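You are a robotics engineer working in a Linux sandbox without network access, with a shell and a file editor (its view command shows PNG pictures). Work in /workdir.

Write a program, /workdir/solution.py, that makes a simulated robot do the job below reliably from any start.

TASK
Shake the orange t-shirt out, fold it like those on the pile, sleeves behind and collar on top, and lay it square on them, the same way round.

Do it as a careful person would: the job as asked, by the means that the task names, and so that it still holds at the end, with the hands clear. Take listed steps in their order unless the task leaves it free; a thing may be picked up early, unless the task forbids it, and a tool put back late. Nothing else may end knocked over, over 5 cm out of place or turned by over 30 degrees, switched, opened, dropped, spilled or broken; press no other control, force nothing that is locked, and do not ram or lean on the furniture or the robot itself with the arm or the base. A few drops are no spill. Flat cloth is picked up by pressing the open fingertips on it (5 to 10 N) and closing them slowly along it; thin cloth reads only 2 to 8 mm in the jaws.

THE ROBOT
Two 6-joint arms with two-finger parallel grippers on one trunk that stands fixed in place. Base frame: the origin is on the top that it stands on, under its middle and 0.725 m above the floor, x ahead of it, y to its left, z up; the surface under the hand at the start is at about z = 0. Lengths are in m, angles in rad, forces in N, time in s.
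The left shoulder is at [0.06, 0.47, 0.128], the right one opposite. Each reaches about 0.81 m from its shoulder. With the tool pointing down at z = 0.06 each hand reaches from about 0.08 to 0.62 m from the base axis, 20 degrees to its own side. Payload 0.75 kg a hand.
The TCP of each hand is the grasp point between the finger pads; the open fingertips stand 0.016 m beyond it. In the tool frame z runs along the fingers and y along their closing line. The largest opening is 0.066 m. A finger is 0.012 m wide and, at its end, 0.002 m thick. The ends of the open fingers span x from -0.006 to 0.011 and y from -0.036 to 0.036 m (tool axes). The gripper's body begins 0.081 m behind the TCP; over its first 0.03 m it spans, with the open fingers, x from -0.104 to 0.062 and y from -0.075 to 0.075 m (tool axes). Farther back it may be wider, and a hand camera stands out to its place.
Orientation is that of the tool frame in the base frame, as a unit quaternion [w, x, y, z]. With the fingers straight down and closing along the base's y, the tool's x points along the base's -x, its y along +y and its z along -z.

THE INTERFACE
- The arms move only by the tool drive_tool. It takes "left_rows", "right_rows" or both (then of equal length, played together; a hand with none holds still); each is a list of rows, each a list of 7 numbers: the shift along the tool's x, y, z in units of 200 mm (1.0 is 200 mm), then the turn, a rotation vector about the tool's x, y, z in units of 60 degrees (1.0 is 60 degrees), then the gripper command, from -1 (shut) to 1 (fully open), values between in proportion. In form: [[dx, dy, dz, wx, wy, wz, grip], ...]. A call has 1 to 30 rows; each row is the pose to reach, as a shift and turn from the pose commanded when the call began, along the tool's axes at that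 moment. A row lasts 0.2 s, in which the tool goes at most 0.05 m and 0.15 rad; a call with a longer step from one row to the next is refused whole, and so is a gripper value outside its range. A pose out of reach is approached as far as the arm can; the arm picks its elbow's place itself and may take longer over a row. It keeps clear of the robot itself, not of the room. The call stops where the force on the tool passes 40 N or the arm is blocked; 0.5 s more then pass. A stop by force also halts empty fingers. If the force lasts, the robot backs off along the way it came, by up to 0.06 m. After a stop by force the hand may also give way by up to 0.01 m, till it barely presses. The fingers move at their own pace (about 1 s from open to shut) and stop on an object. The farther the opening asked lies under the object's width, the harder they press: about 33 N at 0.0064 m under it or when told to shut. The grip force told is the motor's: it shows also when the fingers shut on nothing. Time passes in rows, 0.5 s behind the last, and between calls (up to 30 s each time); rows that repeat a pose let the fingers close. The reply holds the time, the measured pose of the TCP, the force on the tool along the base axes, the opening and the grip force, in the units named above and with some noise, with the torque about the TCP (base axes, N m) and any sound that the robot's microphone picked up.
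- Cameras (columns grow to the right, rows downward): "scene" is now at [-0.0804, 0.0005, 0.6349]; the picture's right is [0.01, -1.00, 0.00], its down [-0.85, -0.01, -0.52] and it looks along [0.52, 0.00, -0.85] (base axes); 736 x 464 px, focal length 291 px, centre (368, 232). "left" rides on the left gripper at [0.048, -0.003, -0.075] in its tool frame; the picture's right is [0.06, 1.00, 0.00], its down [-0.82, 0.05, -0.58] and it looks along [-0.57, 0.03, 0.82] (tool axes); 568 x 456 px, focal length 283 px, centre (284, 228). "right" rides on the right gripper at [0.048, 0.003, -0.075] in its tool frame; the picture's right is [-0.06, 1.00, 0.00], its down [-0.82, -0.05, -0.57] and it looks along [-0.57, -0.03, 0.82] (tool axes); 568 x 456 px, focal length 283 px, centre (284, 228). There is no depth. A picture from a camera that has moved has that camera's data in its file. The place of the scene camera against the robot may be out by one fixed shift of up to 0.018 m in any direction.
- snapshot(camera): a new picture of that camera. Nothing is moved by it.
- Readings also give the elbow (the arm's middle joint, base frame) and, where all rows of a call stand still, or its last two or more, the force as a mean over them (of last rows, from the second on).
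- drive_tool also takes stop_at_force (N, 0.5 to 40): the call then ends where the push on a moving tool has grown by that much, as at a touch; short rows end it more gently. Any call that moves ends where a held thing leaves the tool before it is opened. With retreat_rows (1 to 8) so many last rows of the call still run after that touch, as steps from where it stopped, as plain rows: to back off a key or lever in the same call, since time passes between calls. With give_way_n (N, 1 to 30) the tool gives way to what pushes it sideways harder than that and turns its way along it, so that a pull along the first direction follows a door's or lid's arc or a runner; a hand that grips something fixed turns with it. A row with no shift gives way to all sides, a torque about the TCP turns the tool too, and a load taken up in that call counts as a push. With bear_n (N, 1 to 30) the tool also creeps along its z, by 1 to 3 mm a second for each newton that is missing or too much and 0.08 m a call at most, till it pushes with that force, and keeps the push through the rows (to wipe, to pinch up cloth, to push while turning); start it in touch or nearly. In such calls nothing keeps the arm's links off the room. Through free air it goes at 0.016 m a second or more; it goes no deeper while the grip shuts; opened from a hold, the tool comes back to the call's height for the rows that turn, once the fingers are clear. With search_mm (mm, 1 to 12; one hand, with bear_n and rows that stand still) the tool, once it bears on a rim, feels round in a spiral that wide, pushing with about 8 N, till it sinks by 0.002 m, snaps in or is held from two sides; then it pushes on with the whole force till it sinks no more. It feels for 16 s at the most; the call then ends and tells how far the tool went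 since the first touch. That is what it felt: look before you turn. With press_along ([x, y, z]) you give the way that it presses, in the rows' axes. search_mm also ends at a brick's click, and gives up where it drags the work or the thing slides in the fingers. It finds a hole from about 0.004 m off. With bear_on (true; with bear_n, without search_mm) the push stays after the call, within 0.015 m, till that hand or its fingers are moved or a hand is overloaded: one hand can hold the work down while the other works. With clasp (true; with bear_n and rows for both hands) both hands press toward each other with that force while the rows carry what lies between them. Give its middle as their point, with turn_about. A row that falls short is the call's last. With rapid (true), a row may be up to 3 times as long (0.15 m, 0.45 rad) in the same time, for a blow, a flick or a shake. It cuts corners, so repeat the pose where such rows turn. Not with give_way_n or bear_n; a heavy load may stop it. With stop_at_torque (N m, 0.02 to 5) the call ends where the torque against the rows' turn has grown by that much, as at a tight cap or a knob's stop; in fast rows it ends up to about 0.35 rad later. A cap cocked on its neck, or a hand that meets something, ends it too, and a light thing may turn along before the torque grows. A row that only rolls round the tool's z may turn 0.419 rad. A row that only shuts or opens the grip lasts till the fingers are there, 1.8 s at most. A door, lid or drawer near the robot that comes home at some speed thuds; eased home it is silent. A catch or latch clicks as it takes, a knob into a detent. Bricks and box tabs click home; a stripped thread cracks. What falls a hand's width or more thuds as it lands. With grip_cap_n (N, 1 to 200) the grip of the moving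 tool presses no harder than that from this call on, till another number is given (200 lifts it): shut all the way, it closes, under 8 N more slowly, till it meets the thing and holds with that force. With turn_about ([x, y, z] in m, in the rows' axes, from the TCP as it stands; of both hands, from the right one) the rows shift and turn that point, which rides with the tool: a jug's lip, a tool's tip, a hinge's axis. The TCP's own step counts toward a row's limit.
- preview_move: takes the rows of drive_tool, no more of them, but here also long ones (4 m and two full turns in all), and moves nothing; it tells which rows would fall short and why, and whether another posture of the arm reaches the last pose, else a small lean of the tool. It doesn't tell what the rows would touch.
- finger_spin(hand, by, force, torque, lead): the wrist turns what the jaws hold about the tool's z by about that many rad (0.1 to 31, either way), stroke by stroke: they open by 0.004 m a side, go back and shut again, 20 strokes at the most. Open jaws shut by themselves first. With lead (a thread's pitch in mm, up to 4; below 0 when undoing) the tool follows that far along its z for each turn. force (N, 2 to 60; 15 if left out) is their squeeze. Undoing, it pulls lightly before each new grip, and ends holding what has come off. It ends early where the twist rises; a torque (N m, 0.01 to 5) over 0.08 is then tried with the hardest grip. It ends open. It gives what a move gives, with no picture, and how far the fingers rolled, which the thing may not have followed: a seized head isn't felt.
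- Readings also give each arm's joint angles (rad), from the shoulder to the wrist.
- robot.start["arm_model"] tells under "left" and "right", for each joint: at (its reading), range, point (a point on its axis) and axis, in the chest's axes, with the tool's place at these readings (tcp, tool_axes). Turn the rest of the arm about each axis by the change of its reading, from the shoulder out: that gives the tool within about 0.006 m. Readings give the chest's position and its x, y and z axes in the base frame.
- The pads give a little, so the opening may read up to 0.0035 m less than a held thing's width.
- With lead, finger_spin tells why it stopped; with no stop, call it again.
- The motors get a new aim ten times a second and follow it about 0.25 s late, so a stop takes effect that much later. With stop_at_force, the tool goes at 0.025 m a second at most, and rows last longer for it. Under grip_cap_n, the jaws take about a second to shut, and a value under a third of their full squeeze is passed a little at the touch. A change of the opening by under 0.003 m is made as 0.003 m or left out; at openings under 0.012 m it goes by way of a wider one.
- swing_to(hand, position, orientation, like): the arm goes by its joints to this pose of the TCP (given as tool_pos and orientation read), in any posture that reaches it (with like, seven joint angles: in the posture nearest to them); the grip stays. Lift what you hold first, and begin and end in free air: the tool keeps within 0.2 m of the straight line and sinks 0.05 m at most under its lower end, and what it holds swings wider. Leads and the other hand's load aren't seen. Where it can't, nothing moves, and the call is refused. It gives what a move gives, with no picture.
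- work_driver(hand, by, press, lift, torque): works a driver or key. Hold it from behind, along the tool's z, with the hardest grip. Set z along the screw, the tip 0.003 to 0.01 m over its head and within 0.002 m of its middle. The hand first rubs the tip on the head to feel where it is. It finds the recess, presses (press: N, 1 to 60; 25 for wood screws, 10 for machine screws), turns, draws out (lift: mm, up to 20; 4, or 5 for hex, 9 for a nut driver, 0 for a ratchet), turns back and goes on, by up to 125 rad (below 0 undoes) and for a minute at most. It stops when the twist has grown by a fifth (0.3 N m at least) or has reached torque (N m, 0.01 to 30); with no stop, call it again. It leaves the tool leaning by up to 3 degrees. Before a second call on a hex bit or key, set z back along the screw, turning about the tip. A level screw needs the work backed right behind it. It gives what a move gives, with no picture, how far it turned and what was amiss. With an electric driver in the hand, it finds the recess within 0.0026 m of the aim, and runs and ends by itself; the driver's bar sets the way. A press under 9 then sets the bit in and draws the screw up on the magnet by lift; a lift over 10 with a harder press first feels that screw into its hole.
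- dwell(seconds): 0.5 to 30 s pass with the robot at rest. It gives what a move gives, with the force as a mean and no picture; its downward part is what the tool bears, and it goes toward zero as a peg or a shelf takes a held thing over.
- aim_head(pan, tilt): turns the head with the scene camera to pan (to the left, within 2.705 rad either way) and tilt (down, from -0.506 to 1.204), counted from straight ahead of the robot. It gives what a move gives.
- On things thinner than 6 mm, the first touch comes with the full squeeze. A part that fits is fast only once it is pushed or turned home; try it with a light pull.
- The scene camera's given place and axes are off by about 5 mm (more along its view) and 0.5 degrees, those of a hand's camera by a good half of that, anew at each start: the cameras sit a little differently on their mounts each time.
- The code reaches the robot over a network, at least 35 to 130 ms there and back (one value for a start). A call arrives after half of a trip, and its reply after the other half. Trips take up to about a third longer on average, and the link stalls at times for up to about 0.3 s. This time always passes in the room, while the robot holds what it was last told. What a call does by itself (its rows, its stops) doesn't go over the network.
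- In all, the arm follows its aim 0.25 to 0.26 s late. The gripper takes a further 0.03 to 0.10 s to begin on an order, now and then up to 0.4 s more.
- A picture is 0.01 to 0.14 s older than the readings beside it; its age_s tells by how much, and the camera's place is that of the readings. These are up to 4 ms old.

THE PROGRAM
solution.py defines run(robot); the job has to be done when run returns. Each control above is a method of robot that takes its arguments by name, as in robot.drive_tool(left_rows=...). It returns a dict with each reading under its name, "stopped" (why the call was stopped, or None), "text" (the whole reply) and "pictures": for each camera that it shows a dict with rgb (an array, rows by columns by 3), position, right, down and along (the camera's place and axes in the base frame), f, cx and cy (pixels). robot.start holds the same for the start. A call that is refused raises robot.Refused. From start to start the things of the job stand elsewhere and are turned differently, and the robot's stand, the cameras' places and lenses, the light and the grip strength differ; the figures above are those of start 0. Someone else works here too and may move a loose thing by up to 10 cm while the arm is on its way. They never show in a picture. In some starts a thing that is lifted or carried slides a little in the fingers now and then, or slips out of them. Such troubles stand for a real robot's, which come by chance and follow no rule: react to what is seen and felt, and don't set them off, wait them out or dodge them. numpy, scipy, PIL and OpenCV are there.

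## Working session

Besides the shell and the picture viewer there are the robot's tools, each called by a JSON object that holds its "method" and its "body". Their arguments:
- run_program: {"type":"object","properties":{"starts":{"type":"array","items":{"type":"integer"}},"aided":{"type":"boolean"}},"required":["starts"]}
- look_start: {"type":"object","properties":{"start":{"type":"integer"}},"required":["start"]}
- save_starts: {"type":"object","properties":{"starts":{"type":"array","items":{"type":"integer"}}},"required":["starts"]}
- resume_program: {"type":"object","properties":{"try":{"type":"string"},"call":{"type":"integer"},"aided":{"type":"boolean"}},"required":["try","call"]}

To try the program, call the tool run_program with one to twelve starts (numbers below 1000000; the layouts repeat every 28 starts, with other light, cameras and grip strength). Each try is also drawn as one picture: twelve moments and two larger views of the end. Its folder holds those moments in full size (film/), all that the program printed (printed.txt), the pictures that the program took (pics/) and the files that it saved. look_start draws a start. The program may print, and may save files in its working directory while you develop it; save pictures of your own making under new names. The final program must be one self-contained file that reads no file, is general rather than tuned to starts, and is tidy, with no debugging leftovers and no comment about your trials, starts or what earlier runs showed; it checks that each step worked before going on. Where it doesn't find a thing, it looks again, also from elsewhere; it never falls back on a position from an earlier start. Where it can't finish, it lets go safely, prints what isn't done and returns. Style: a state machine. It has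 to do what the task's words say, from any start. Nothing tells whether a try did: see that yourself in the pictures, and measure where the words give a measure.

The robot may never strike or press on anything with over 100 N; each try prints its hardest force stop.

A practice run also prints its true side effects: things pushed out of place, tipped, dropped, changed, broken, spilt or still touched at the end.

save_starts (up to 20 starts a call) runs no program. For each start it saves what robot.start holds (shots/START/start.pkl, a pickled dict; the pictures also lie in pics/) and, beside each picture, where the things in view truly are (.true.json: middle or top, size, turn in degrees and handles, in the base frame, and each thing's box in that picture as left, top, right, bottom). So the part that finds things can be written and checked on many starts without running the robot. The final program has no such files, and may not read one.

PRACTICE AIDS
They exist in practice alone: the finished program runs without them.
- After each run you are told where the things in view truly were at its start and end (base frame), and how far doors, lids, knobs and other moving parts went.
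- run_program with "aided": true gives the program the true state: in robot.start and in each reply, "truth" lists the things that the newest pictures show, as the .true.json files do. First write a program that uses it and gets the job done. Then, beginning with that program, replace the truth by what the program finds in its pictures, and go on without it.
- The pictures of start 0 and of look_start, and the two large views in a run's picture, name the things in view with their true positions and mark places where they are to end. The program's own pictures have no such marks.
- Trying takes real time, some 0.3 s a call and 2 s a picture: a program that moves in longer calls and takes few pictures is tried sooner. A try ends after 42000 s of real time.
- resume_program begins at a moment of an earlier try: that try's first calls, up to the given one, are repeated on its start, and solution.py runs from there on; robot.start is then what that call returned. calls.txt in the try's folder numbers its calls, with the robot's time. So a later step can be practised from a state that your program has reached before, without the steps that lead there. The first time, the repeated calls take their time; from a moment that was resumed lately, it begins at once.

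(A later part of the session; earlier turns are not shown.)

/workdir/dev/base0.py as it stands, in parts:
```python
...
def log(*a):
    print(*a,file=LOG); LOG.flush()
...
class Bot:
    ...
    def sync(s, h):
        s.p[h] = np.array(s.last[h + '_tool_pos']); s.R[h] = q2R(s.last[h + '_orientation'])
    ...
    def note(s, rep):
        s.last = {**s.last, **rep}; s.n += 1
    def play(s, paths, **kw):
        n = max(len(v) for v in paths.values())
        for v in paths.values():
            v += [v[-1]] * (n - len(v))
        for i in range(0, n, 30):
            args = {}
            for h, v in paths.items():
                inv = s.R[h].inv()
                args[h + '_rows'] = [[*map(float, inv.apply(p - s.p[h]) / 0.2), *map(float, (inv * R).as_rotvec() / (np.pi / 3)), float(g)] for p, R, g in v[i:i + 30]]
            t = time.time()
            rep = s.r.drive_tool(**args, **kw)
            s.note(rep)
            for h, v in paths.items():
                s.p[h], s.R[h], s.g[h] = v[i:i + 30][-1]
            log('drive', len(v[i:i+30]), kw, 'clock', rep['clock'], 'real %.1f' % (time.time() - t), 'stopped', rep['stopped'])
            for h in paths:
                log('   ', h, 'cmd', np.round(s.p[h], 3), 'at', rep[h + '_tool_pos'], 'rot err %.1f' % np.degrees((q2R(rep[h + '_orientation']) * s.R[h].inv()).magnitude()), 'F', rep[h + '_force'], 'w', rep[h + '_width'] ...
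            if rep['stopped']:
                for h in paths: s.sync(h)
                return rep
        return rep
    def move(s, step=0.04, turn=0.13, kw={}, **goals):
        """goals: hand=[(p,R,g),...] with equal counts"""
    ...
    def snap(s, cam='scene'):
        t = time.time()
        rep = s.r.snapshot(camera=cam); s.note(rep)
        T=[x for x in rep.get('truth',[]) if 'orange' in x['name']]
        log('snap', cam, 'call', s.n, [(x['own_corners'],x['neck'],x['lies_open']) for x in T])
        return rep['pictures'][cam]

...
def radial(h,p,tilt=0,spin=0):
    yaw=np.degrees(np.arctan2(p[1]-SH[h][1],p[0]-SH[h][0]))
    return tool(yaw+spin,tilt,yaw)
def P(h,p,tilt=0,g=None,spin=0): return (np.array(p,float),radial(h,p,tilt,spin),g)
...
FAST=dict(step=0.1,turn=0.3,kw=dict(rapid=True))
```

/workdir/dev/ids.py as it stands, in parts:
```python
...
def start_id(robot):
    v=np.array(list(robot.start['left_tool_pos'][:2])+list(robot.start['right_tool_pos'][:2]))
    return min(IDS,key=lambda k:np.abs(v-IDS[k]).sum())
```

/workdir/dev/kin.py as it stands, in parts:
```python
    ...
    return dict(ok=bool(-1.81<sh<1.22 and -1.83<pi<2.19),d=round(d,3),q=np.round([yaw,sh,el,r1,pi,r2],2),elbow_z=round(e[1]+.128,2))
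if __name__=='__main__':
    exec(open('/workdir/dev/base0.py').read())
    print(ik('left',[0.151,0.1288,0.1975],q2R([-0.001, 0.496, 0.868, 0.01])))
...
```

```bash
cd /workdir/runs; cut -c1-230 006_start1/log.txt | sed -n 8,50p; grep -h "stopped [^N]" 006*/log.txt | cut -c1-250; cat > /workdir/dev/mont.py <<'E'
import sys,glob,cv2,numpy as np,os
def mont(files,cols,w,out='/workdir/dev/o.png',gain=1.25,crop=None):
    ims=[]
    for f in files:
        im=cv2.imread(f)
        if 'left' in os.path.basename(f) or 'right' in os.path.basename(f): im=im[::-1,::-1].copy()
        elif crop: im=im[crop[0]:crop[1],crop[2]:crop[3]]
        h=int(w*0.8)
        sc=h/im.shape[0]; im=cv2.resize(im,None,fx=sc,fy=sc,interpolation=cv2.INTER_AREA)
        c=np.zeros((h,w,3),'u1'); o=max(0,(im.shape[1]-w)//2); im=im[:h,o:o+w]; c[:im.shape[0],:im.shape[1]]=np.clip(im*gain,0,255)
        cv2.putText(c,f.split('/')[-3].split('start')[-1]+':'+os.path.basename(f)[:-4],(3,14),0,.45,(0,255,255),1)
        ims.append(c)
    while len(ims)%cols: ims.append(ims[0]*0)
    cv2.imwrite(out,np.vstack([np.hstack(ims[i:i+cols]) for i in range(0,len(ims),cols)]))
if __name__=='__main__':
    mont(sys.argv[3:],int(sys.argv[1]),int(sys.argv[2]))
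E
ls 006_start1/pics/*.png; python3 /workdir/dev/mont.py 6 310 $(for s in 0 1 2 3 5 7 8; do ls 006_start$s/pics/*.png | sed -n 4,9p; done)
```

```text
    left cmd [0.119 0.231 0.055] at [0.1222, 0.2305, 0.0552] rot err 0.6 F [0.6, -3.6, 1.8] w 0.0044 28.4
drive 6 {'rapid': True} clock 8.5 real 88.0 stopped None
    left cmd [0.24 0.   0.5 ] at [0.2314, -0.0009, 0.4886] rot err 2.2 F [-2.3, 8.3, -10.4] w 0.0043 29.3
snap scene call 6 [([[0.225, -0.006, 0.216], [0.286, -0.061, 0.264], [0.293, -0.084, 0.309], [0.193, -0.071, 0.233]], [0.256, -0.087, 0.349], 0.12)]
snap right call 7 [([[0.214, -0.001, 0.218], [0.282, -0.043, 0.26], [0.288, -0.068, 0.304], [0.182, -0.058, 0.234]], [0.254, -0.076, 0.345], 0.11)]
drive 2 {'rapid': True} clock 10.3 real 74.5 stopped None
    right cmd [ 0.186 -0.086  0.246] at [0.2063, -0.1116, 0.2418] rot err 10.0 F [-3.0, -5.7, -1.7] w 0.066 0.2
snap right call 9 [([[0.202, 0.035, 0.222], [0.28, -0.026, 0.259], [0.281, -0.059, 0.301], [0.178, -0.033, 0.234]], [0.251, -0.068, 0.343], 0.13)]
drive 3 {} clock 11.6 real 42.5 stopped None
    right cmd [0.216 0.004 0.238] at [0.2427, -0.025, 0.2229] rot err 10.1 F [-1.6, -7.1, -0.1] w 0.066 0.1
snap right call 11 [([[0.213, 0.035, 0.221], [0.285, -0.024, 0.26], [0.284, -0.057, 0.302], [0.186, -0.024, 0.233]], [0.253, -0.066, 0.343], 0.13)]
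drive 1 {} clock 13.2 real 58.0 stopped None
    right cmd [0.216 0.004 0.238] at [0.2431, -0.0237, 0.2242] rot err 9.8 F [-0.4, -6.7, 1.8] w 0.0 22.7
snap scene call 13 [([[0.211, 0.032, 0.22], [0.285, -0.025, 0.26], [0.284, -0.058, 0.302], [0.184, -0.032, 0.233]], [0.254, -0.067, 0.343], 0.13)]
WIDTH right 0.0
drive 3 {'rapid': True} clock 15.1 real 85.1 stopped None
    left cmd [0.24 0.12 0.42] at [0.2343, 0.0751, 0.4408] rot err 2.9 F [2.2, -7.5, 6.9] w 0.0043 29.2
    right cmd [ 0.24 -0.1   0.45] at [0.2586, -0.055, 0.298] rot err 6.4 F [0.3, -0.5, -5.9] w 0.0 22.6
drive 1 {} clock 16.5 real 67.1 stopped None
    left cmd [0.24 0.12 0.42] at [0.2346, 0.0757, 0.4411] rot err 2.6 F [1.1, -6.2, 4.6] w 0.066 0.0
drive 5 {'rapid': True} clock 17.2 real 28.5 stopped None
    left cmd [0.2  0.22 0.2 ] at [0.2268, 0.1245, 0.4466] rot err 15.4 F [2.2, -4.5, 6.5] w 0.066 0.1
    right cmd [ 0.24 -0.05  0.66] at [0.26, -0.0548, 0.3007] rot err 16.0 F [1.7, -0.6, -5.6] w 0.0 22.3
snap scene call 18 [([[0.22, 0.101, 0.002], [0.257, 0.048, 0.002], [0.297, 0.029, 0.001], [0.163, 0.052, 0.001]], [0.274, -0.004, 0.002], 0.2)]
snap left call 19 [([[0.22, 0.101, 0.002], [0.257, 0.048, 0.002], [0.297, 0.029, 0.001], [0.163, 0.052, 0.001]], [0.274, -0.004, 0.002], 0.2)]
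drive 2 {'rapid': True} clock 19.5 real 3.7 stopped None
    left cmd [0.26  0.098 0.066] at [0.2646, 0.0457, 0.2794] rot err 15.5 F [-1.6, 3.5, -0.7] w 0.066 0.0
snap left call 21 [([[0.22, 0.101, 0.002], [0.257, 0.048, 0.002], [0.297, 0.029, 0.001], [0.163, 0.052, 0.001]], [0.274, -0.004, 0.002], 0.2)]
drive 3 {} clock 20.7 real 3.9 stopped None
    left cmd [0.299 0.025 0.019] at [0.2987, -0.0159, 0.2092] rot err 16.2 F [-5.7, 8.9, -2.8] w 0.066 0.2
snap left call 23 [([[0.22, 0.101, 0.002], [0.257, 0.048, 0.002], [0.297, 0.029, 0.001], [0.163, 0.052, 0.001]], [0.274, -0.004, 0.002], 0.2)]
drive 1 {} clock 22.4 real 4.3 stopped None
    left cmd [0.299 0.025 0.019] at [0.2994, -0.0173, 0.2097] rot err 16.2 F [-5.0, 7.3, -2.2] w 0.0 22.8
snap scene call 25 [([[0.22, 0.101, 0.002], [0.257, 0.048, 0.002], [0.297, 0.029, 0.001], [0.163, 0.052, 0.001]], [0.274, -0.004, 0.002], 0.2)]
WIDTH left 0.0
drive 5 {'rapid': True} clock 26.2 real 10.1 stopped None
    left cmd [0.25 0.24 0.4 ] at [0.3022, 0.0655, 0.5061] rot err 18.0 F [-3.2, 3.3, -2.8] w 0.0 23.0
    right cmd [ 0.25 -0.24  0.4 ] at [0.225, -0.2384, 0.1388] rot err 8.8 F [2.0, 5.9, 2.5] w 0.0 22.9
snap scene call 27 [([[0.22, 0.101, 0.002], [0.257, 0.048, 0.002], [0.297, 0.029, 0.001], [0.163, 0.052, 0.001]], [0.274, -0.004, 0.002], 0.2)]
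drive 5 {'rapid': True} clock 29.0 real 7.5 stopped None
    left cmd [0.25 0.24 0.4 ] at [0.2877, 0.0961, 0.388] rot err 18.2 F [5.9, -6.7, 7.1] w 0.0 22.9
    right cmd [ 0.25 -0.24  0.4 ] at [0.2247, -0.2413, 0.1232] rot err 8.8 F [2.2, 1.4, 1.0] w 0.0 22.6
snap scene call 29 [([[0.22, 0.101, 0.002], [0.257, 0.048, 0.002], [0.297, 0.029, 0.001], [0.163, 0.052, 0.001]], [0.274, -0.004, 0.002], 0.2)]
drive 20 {} clock 40.6 real 74.3 stopped stopped in row 11 (left hand): the force on the tool passed its limit at 45 N (the readings are from after the stop); the commanded pose is now the measured one
drive 14 {} clock 31.1 real 6.0 stopped stopped in row 6 (right hand): the force on the tool passed its limit at 67 N (the readings are from after the stop); the commanded pose is now the measured one
drive 6 {'rapid': True} clock 35.1 real 5.3 stopped stopped in row 2 (left hand): the force on the tool passed its limit at 40 N (the readings are from after the stop) (hand on the other arm); the commanded pose is now the measured one
drive 14 {} clock 32.5 real 34.3 stopped stopped in row 11 (right hand): the force on the tool passed its limit at 49 N (the readings are from after the stop); the commanded pose is now the measured one
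drive 5 {'rapid': True} clock 42.8 real 93.1 stopped stopped in row 5 (left hand): the held thing left the tool; the commanded pose is now the measured one
drive 20 {} clock 39.6 real 110.1 stopped stopped in row 18 (right hand): the force on the tool passed its limit at 52 N (the readings are from after the stop) (hand on the other arm); the commanded pose is now the measured one
drive 3 {} clock 31.3 real 24.8 stopped stopped in row 3 (left hand): the force on the tool passed its limit at 42 N (the readings are from after the stop); the commanded pose is now the measured one
drive 4 {'rapid': True} clock 35.5 real 52.0 stopped stopped in row 4 (right hand): the held thing left the tool; the commanded pose is now the measured one
006_start1/pics/000_left.png
006_start1/pics/000_right.png
006_start1/pics/000_scene.png
006_start1/pics/007_scene.png
006_start1/pics/008_right.png
006_start1/pics/010_right.png
006_start1/pics/012_right.png
006_start1/pics/014_scene.png
006_start1/pics/020_scene.png
006_start1/pics/021_left.png
006_start1/pics/023_left.png
006_start1/pics/025_left.png
006_start1/pics/027_scene.png
006_start1/pics/029_scene.png
006_start1/pics/031_scene.png
006_start1/pics/037_scene.png
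```

View /workdir/dev/o.png

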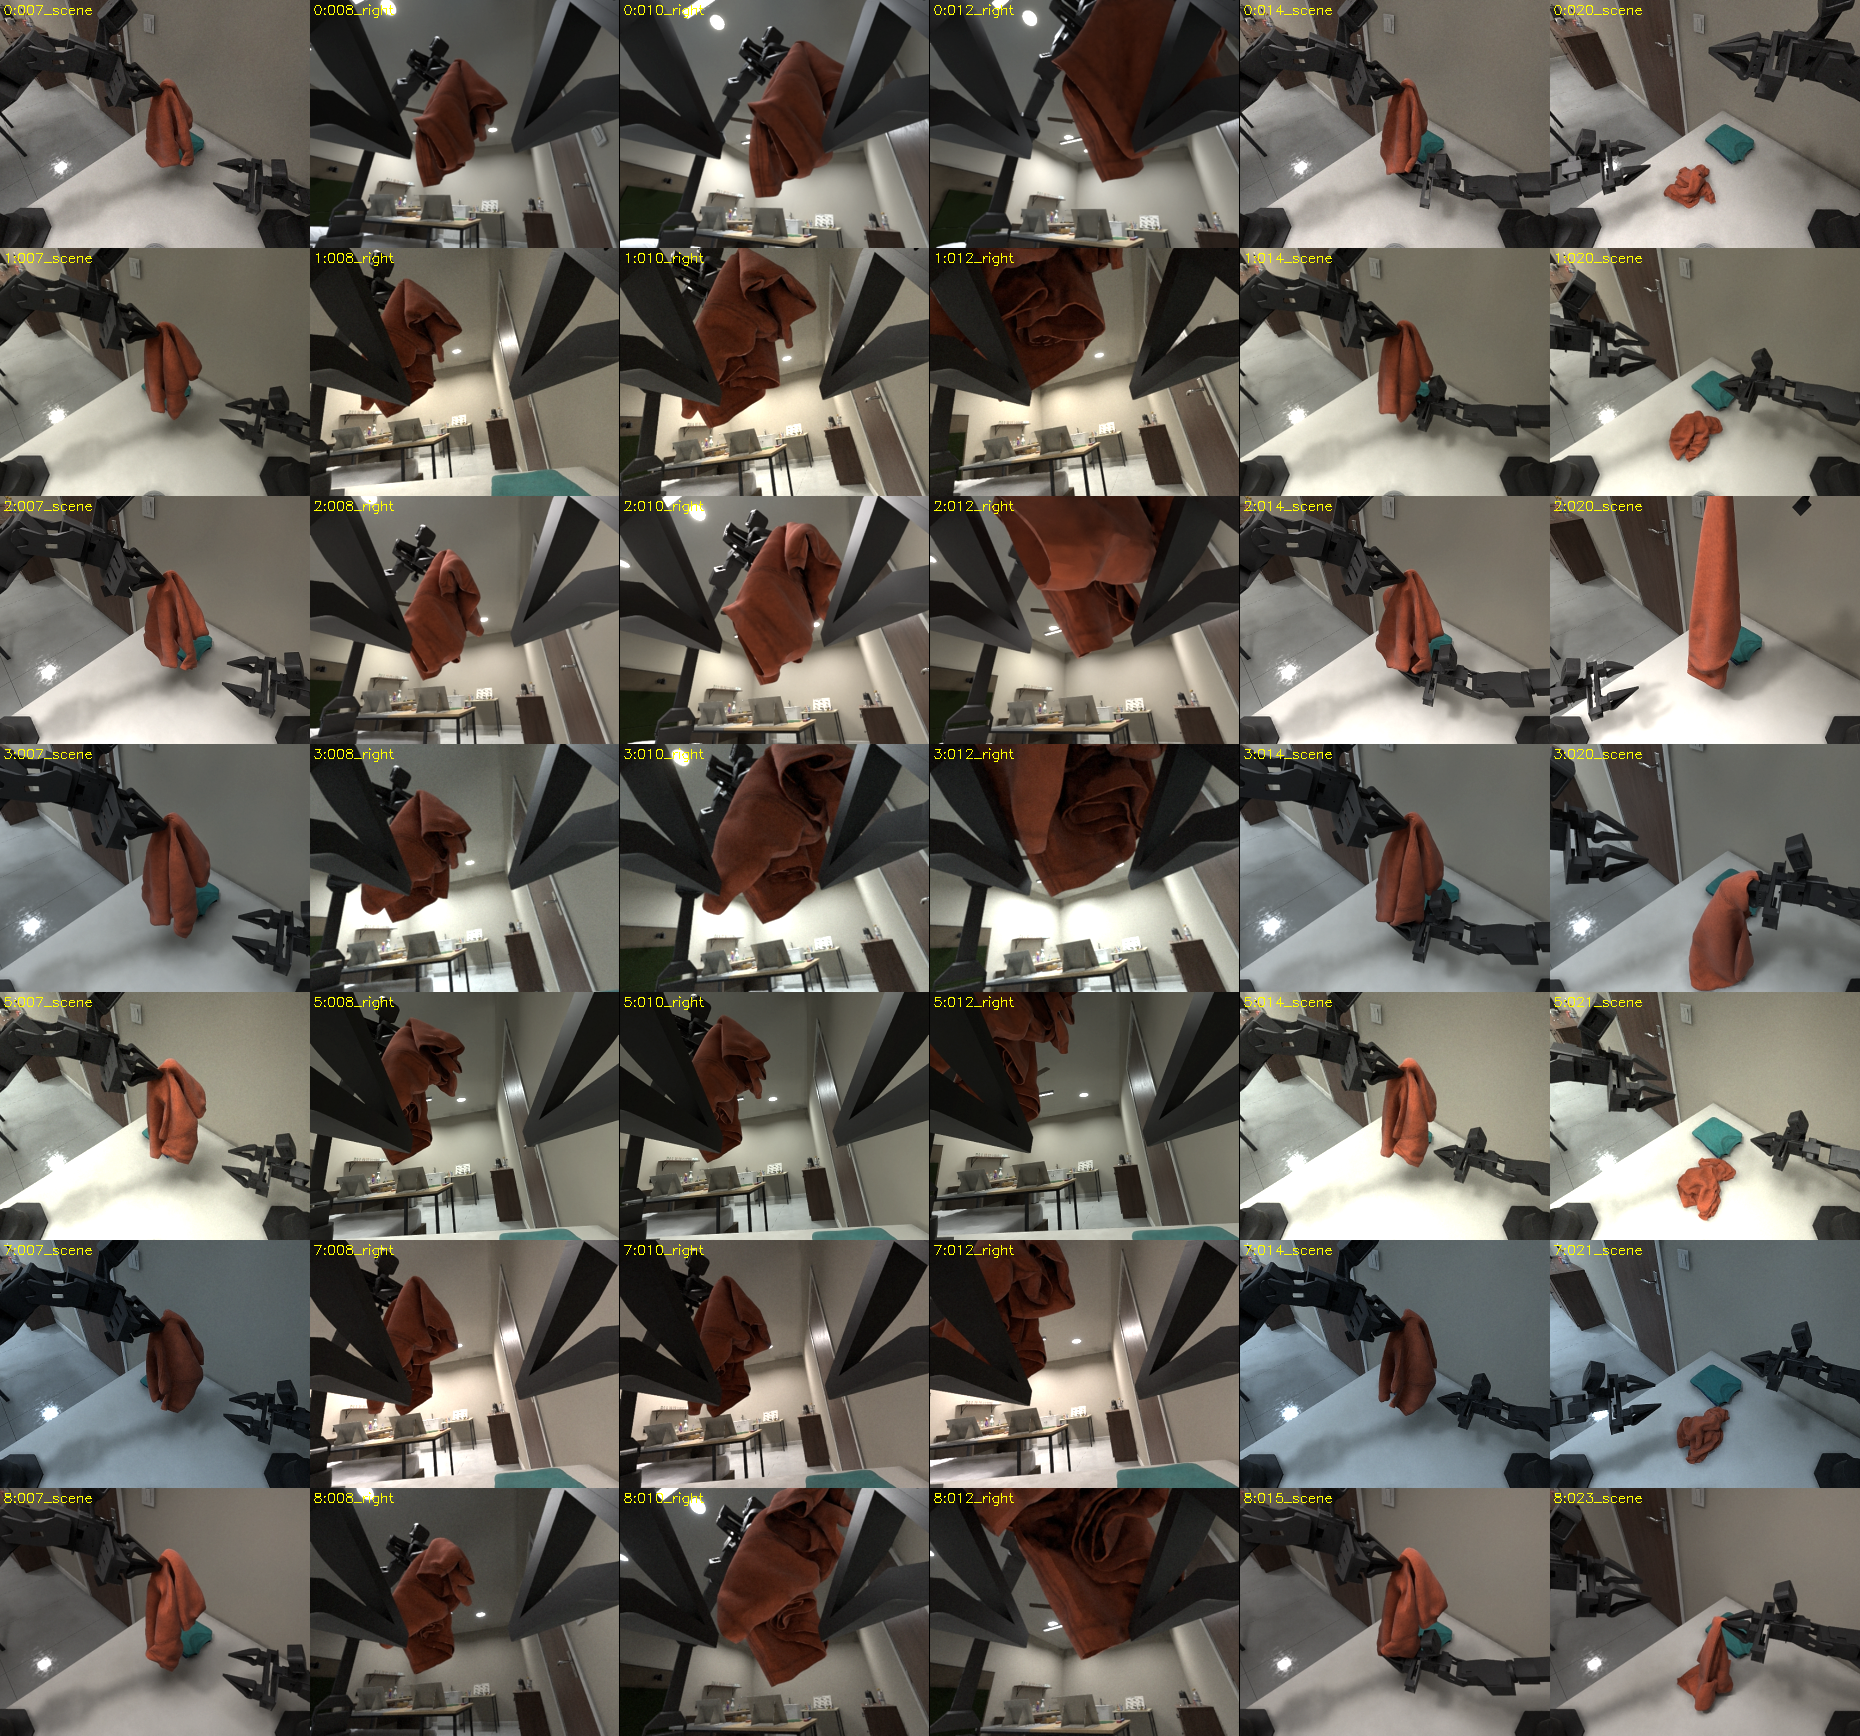

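```bash
cd /workdir/runs; python3 /workdir/dev/mont.py 5 380 $(for s in 2 6 9; do ls 006_start$s/pics/*_scene.png | tail -5; done) $(ls 006_start11/pics/*.png | tail -3) 006_start2/pics/021_left.png 006_start2/pics/023_left.png; grep snap 006_start2/log.txt | tail -8 | cut -c1-200
```

```text
snap scene call 18 [([[0.244, -0.018, 0.649], [0.304, 0.008, 0.363], [0.187, -0.031, 0.149], [0.306, -0.002, 0.329]], [0.309, 0.027, 0.223], 0.1)]
snap left call 19 [([[0.244, -0.018, 0.649], [0.304, 0.009, 0.363], [0.187, -0.029, 0.149], [0.306, -0.001, 0.329]], [0.309, 0.028, 0.223], 0.1)]
snap left call 21 [([[0.244, -0.018, 0.649], [0.304, 0.004, 0.363], [0.184, -0.034, 0.15], [0.306, -0.006, 0.329]], [0.309, 0.022, 0.223], 0.1)]
snap left call 23 [([[0.244, -0.018, 0.649], [0.307, 0.001, 0.363], [0.169, -0.061, 0.155], [0.309, -0.011, 0.329]], [0.315, 0.014, 0.223], 0.1)]
snap scene call 25 [([[0.244, -0.018, 0.649], [0.303, 0.005, 0.363], [0.191, -0.048, 0.155], [0.304, -0.007, 0.329]], [0.306, 0.021, 0.222], 0.1)]
snap scene call 27 [([[0.258, -0.222, 0.389], [0.259, -0.047, 0.152], [0.263, 0.213, 0.384], [0.273, -0.105, 0.09]], [0.273, 0.139, 0.182], 0.24)]
snap scene call 29 [([[0.257, -0.223, 0.381], [0.249, -0.038, 0.151], [0.263, 0.217, 0.389], [0.274, -0.1, 0.081]], [0.276, 0.138, 0.186], 0.24)]
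snap scene call 34 [([[0.203, -0.224, 0.008], [0.173, 0.027, 0.002], [0.326, 0.227, 0.021], [0.226, -0.046, 0.001]], [0.256, 0.166, 0.002], 0.35)]
```

View /workdir/dev/o.png

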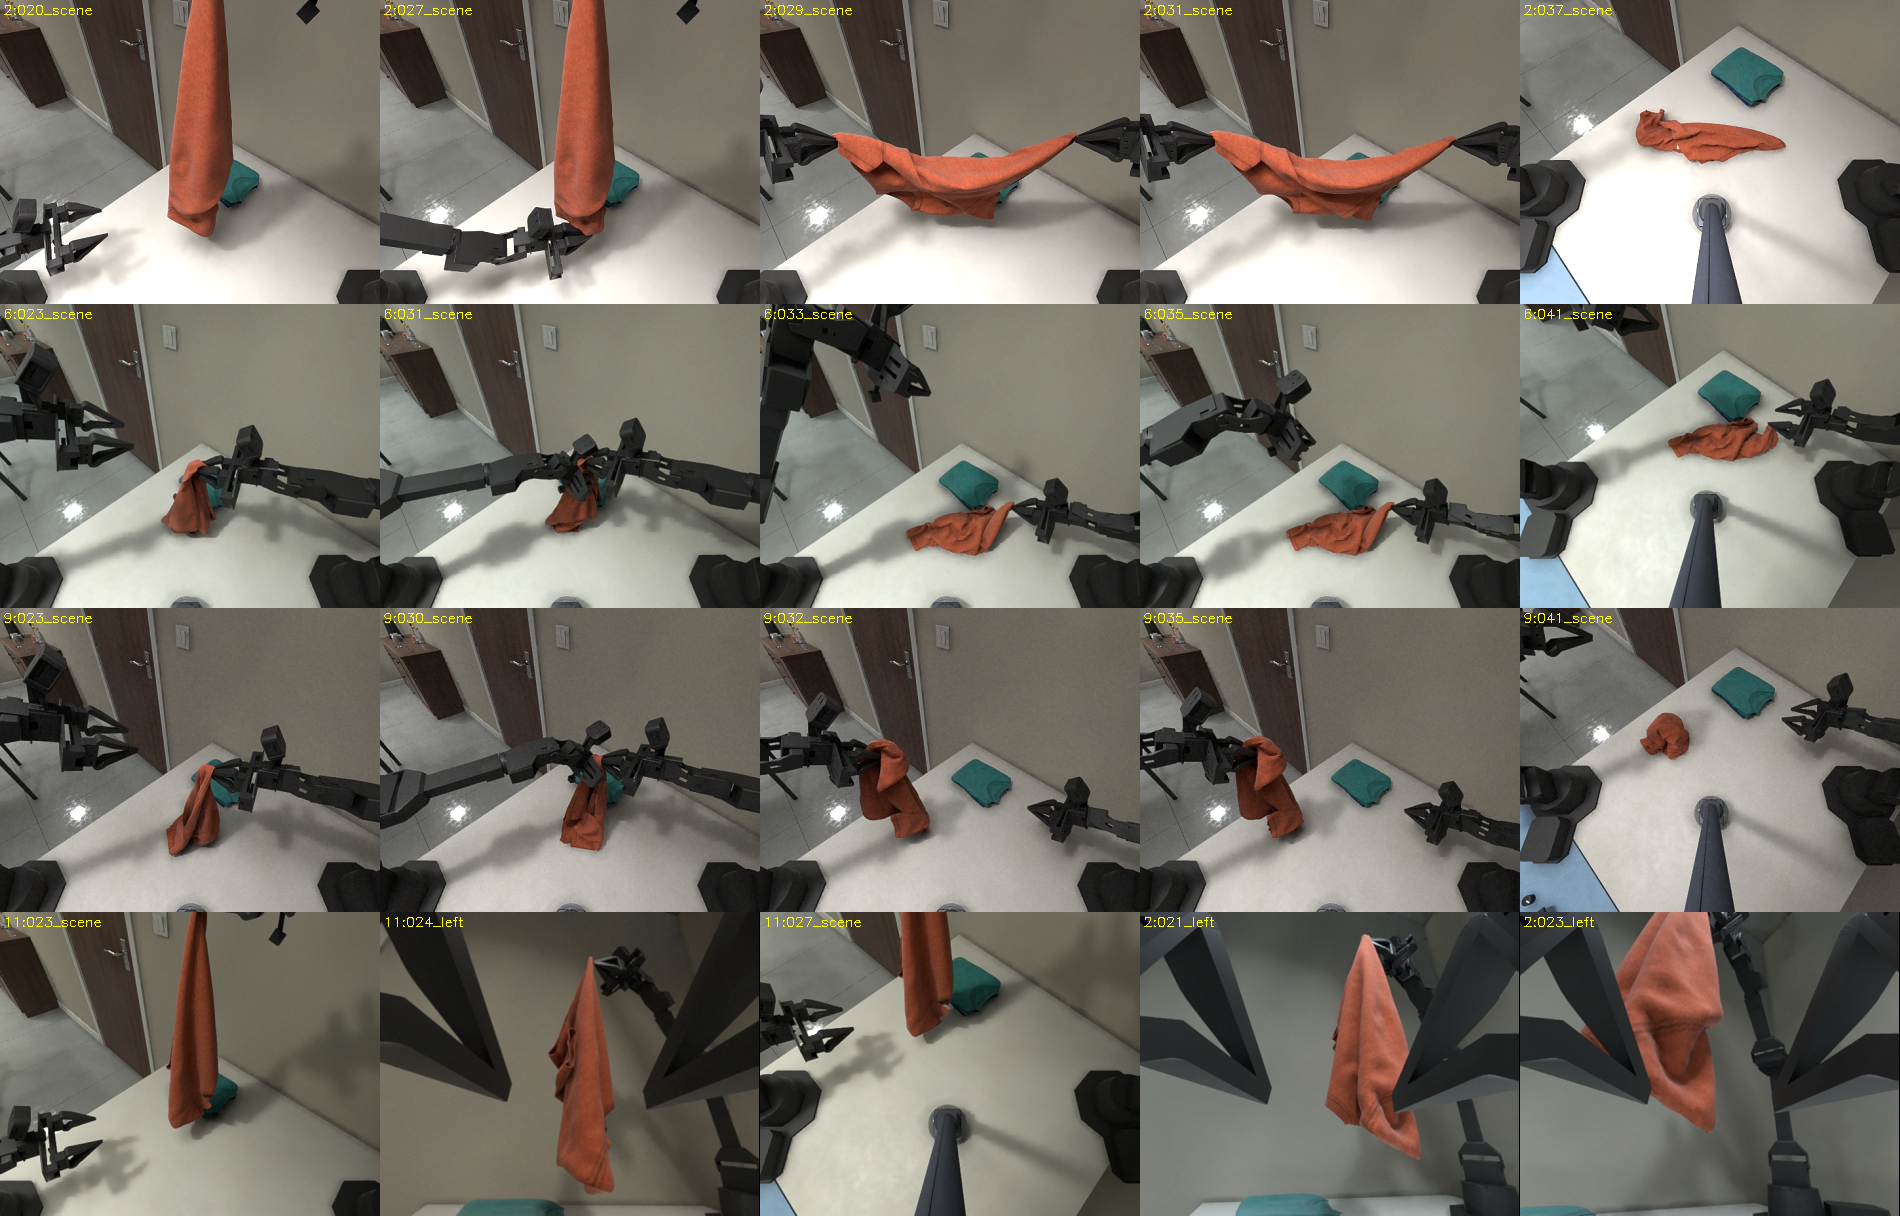

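```bash
cd /workdir; python3 - <<'E'
s=open('dev/base0.py').read()
s=s.replace("rep[h + '_width'], rep[h + '_grasp_force'])","rep[h + '_width'], rep[h + '_grasp_force'], 'q', np.round(rep[h+'_joint angles'],2)[[0,1,3,4,5,6]])\n            extra=rep['text'].split('head pan')[1].split('\\n')[1:]\n            if extra: log('    TEXT', extra)")
open('dev/base0.py','w').write(s)
E
cat > dev/e4.py <<'E'
def quat(R):
    q=R.as_quat(); return [float(q[3]),*map(float,q[:3])]
def run(robot):
    b = Bot(robot); sid=start_id(robot)
    if sid==0:
        b.move(right=P('right',[0.2,-0.2,0.22],80),**FAST)
        b.move(right=P('right',[0.186,-0.086,0.246],85),**FAST)
        b.move(right=P('right',[0.186,-0.086,0.246],85))
        r=robot.preview_move(right_rows=[[0,0,0,0,0,0,1]]); log(r['text'], r.keys())
        r=robot.preview_move(right_rows=[[0,0,3,0,0,0,1]]); log(r['text'])
        b.sync('right')
        b.move(right=P('right',[0.24,-0.1,0.45],80),**FAST)
        b.move(right=P('right',[0.24,-0.05,0.66],90),**FAST)
        b.move(right=P('right',[0.24,-0.05,0.75],90))
        b.move(right=P('right',[0.24,-0.05,0.6],90))
    if sid==1:
        for p,t in (([0.2,-0.2,0.22],80),([0.24,-0.05,0.66],90),([0.24,-0.05,0.15],80),([0.25,-0.2,0.1],0)):
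            R=radial('right',p,t)
            r=robot.swing_to(hand='right',position=p,orientation=quat(R)); b.note(r); b.p['right']=np.array(p); b.R['right']=R
            log(r['clock'],p,r['right_tool_pos'],r['right_joint angles'],r['text'].split('head pan')[1])
            b.move(right=(None,))
    if sid in (2,3,4,5):
        b.note(robot.aim_head(pan=0.0, tilt=1.15))
        for p,t in (([0.25,-0.2],0),([0.3,-0.02],0),([0.12,-0.2],25),([0.22,-0.02],35)):
            b.move(right=P('right',p+[0.08],t,0.3),**FAST)
            b.snap()
            b.move(right=P('right',p+[0.035],t))
            for z in (0.025,0.02,0.015,0.01,0.005,0.0):
                b.move(right=P('right',p+[z],t))
            b.snap(); b.snap('right')
            b.move(right=P('right',p+[0.025],t))
            b.play({'right':[(b.p['right'],b.R['right'],0.3)]*4},bear_n=6)
            b.play({'right':[(b.p['right'],b.R['right'],g) for g in (0,-0.3,-0.6,-1,-1)]},bear_n=6)
            b.move(right=P('right',p+[0.08],t))
            b.sync('right')
E
cat dev/base0.py dev/ids.py dev/e4.py > solution.py
```

```text
(no output)
```

{"method": "run_program", "body": {"starts": [0,1,2,3]}}

```text
start 0: the program ran to its end; ended at 9 s after 9 calls; force stops 0; side effects: none; picture: runs/007_start0/film.png
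truly, at the start (base frame, m): orange t-shirt middle [0.147, 0.124, 0.03], its own corners (two of the hem, then the upper outer ends) [[0.174, 0.148, 0.002], [0.219, 0.11, 0.002], [0.197, 0.145, 0.023], [0.129, 0.094, 0.001]], the middle of its top edge [0.184, 0.062, 0.003], 21% lying open
truly, at the end (base frame, m): orange t-shirt middle [0.147, 0.124, 0.03], its own corners (two of the hem, then the upper outer ends) [[0.174, 0.148, 0.002], [0.219, 0.11, 0.002], [0.197, 0.145, 0.023], [0.129, 0.094, 0.001]], the middle of its top edge [0.184, 0.062, 0.003], 21% lying open

start 1: the program ran to its end; ended at 15 s after 8 calls; force stops 0; side effects: none; picture: runs/007_start1/film.png
truly, at the start (base frame, m): orange t-shirt middle [0.129, 0.221, 0.03], its own corners (two of the hem, then the upper outer ends) [[0.161, 0.238, 0.002], [0.197, 0.191, 0.002], [0.182, 0.231, 0.023], [0.105, 0.196, 0.001]], the middle of its top edge [0.152, 0.152, 0.003], 21% lying open
truly, at the end (base frame, m): orange t-shirt middle [0.129, 0.221, 0.03], its own corners (two of the hem, then the upper outer ends) [[0.161, 0.238, 0.002], [0.197, 0.191, 0.002], [0.182, 0.231, 0.023], [0.105, 0.196, 0.001]], the middle of its top edge [0.152, 0.152, 0.003], 21% lying open; folded teal t-shirt middle [0.48, -0.06, 0.031], turned 136.0 degrees; folded blue t-shirt middle [0.484, -0.061, 0.01], turned 134.0 degrees

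start 2: the program ran to its end; ended at 52 s after 61 calls; force stops 2, the hardest at 64 N; side effects: none; picture: runs/007_start2/film.png
truly, at the start (base frame, m): orange t-shirt middle [0.116, 0.174, 0.03], its own corners (two of the hem, then the upper outer ends) [[0.144, 0.197, 0.002], [0.188, 0.158, 0.002], [0.166, 0.194, 0.023], [0.097, 0.145, 0.001]], the middle of its top edge [0.151, 0.112, 0.003], 21% lying open
truly, at the end (base frame, m): orange t-shirt middle [0.116, 0.174, 0.03], its own corners (two of the hem, then the upper outer ends) [[0.144, 0.197, 0.002], [0.188, 0.158, 0.002], [0.166, 0.194, 0.023], [0.097, 0.145, 0.001]], the middle of its top edge [0.151, 0.112, 0.003], 21% lying open; folded teal t-shirt middle [0.48, -0.131, 0.031], turned 136.0 degrees; folded blue t-shirt middle [0.484, -0.132, 0.01], turned 134.0 degrees

start 3: the program ran to its end; ended at 53 s after 61 calls; force stops 2, the hardest at 49 N; side effects: none; picture: runs/007_start3/film.png
truly, at the start (base frame, m): orange t-shirt middle [0.11, 0.153, 0.03], its own corners (two of the hem, then the upper outer ends) [[0.143, 0.17, 0.002], [0.178, 0.123, 0.002], [0.164, 0.162, 0.023], [0.087, 0.129, 0.001]], the middle of its top edge [0.132, 0.085, 0.003], 21% lying open
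truly, at the end (base frame, m): orange t-shirt middle [0.11, 0.153, 0.03], its own corners (two of the hem, then the upper outer ends) [[0.143, 0.17, 0.002], [0.178, 0.123, 0.002], [0.164, 0.162, 0.023], [0.087, 0.129, 0.001]], the middle of its top edge [0.132, 0.085, 0.003], 21% lying open; folded teal t-shirt middle [0.48, -0.131, 0.031], turned 136.0 degrees; folded blue t-shirt middle [0.484, -0.132, 0.01], turned 134.0 degrees
```

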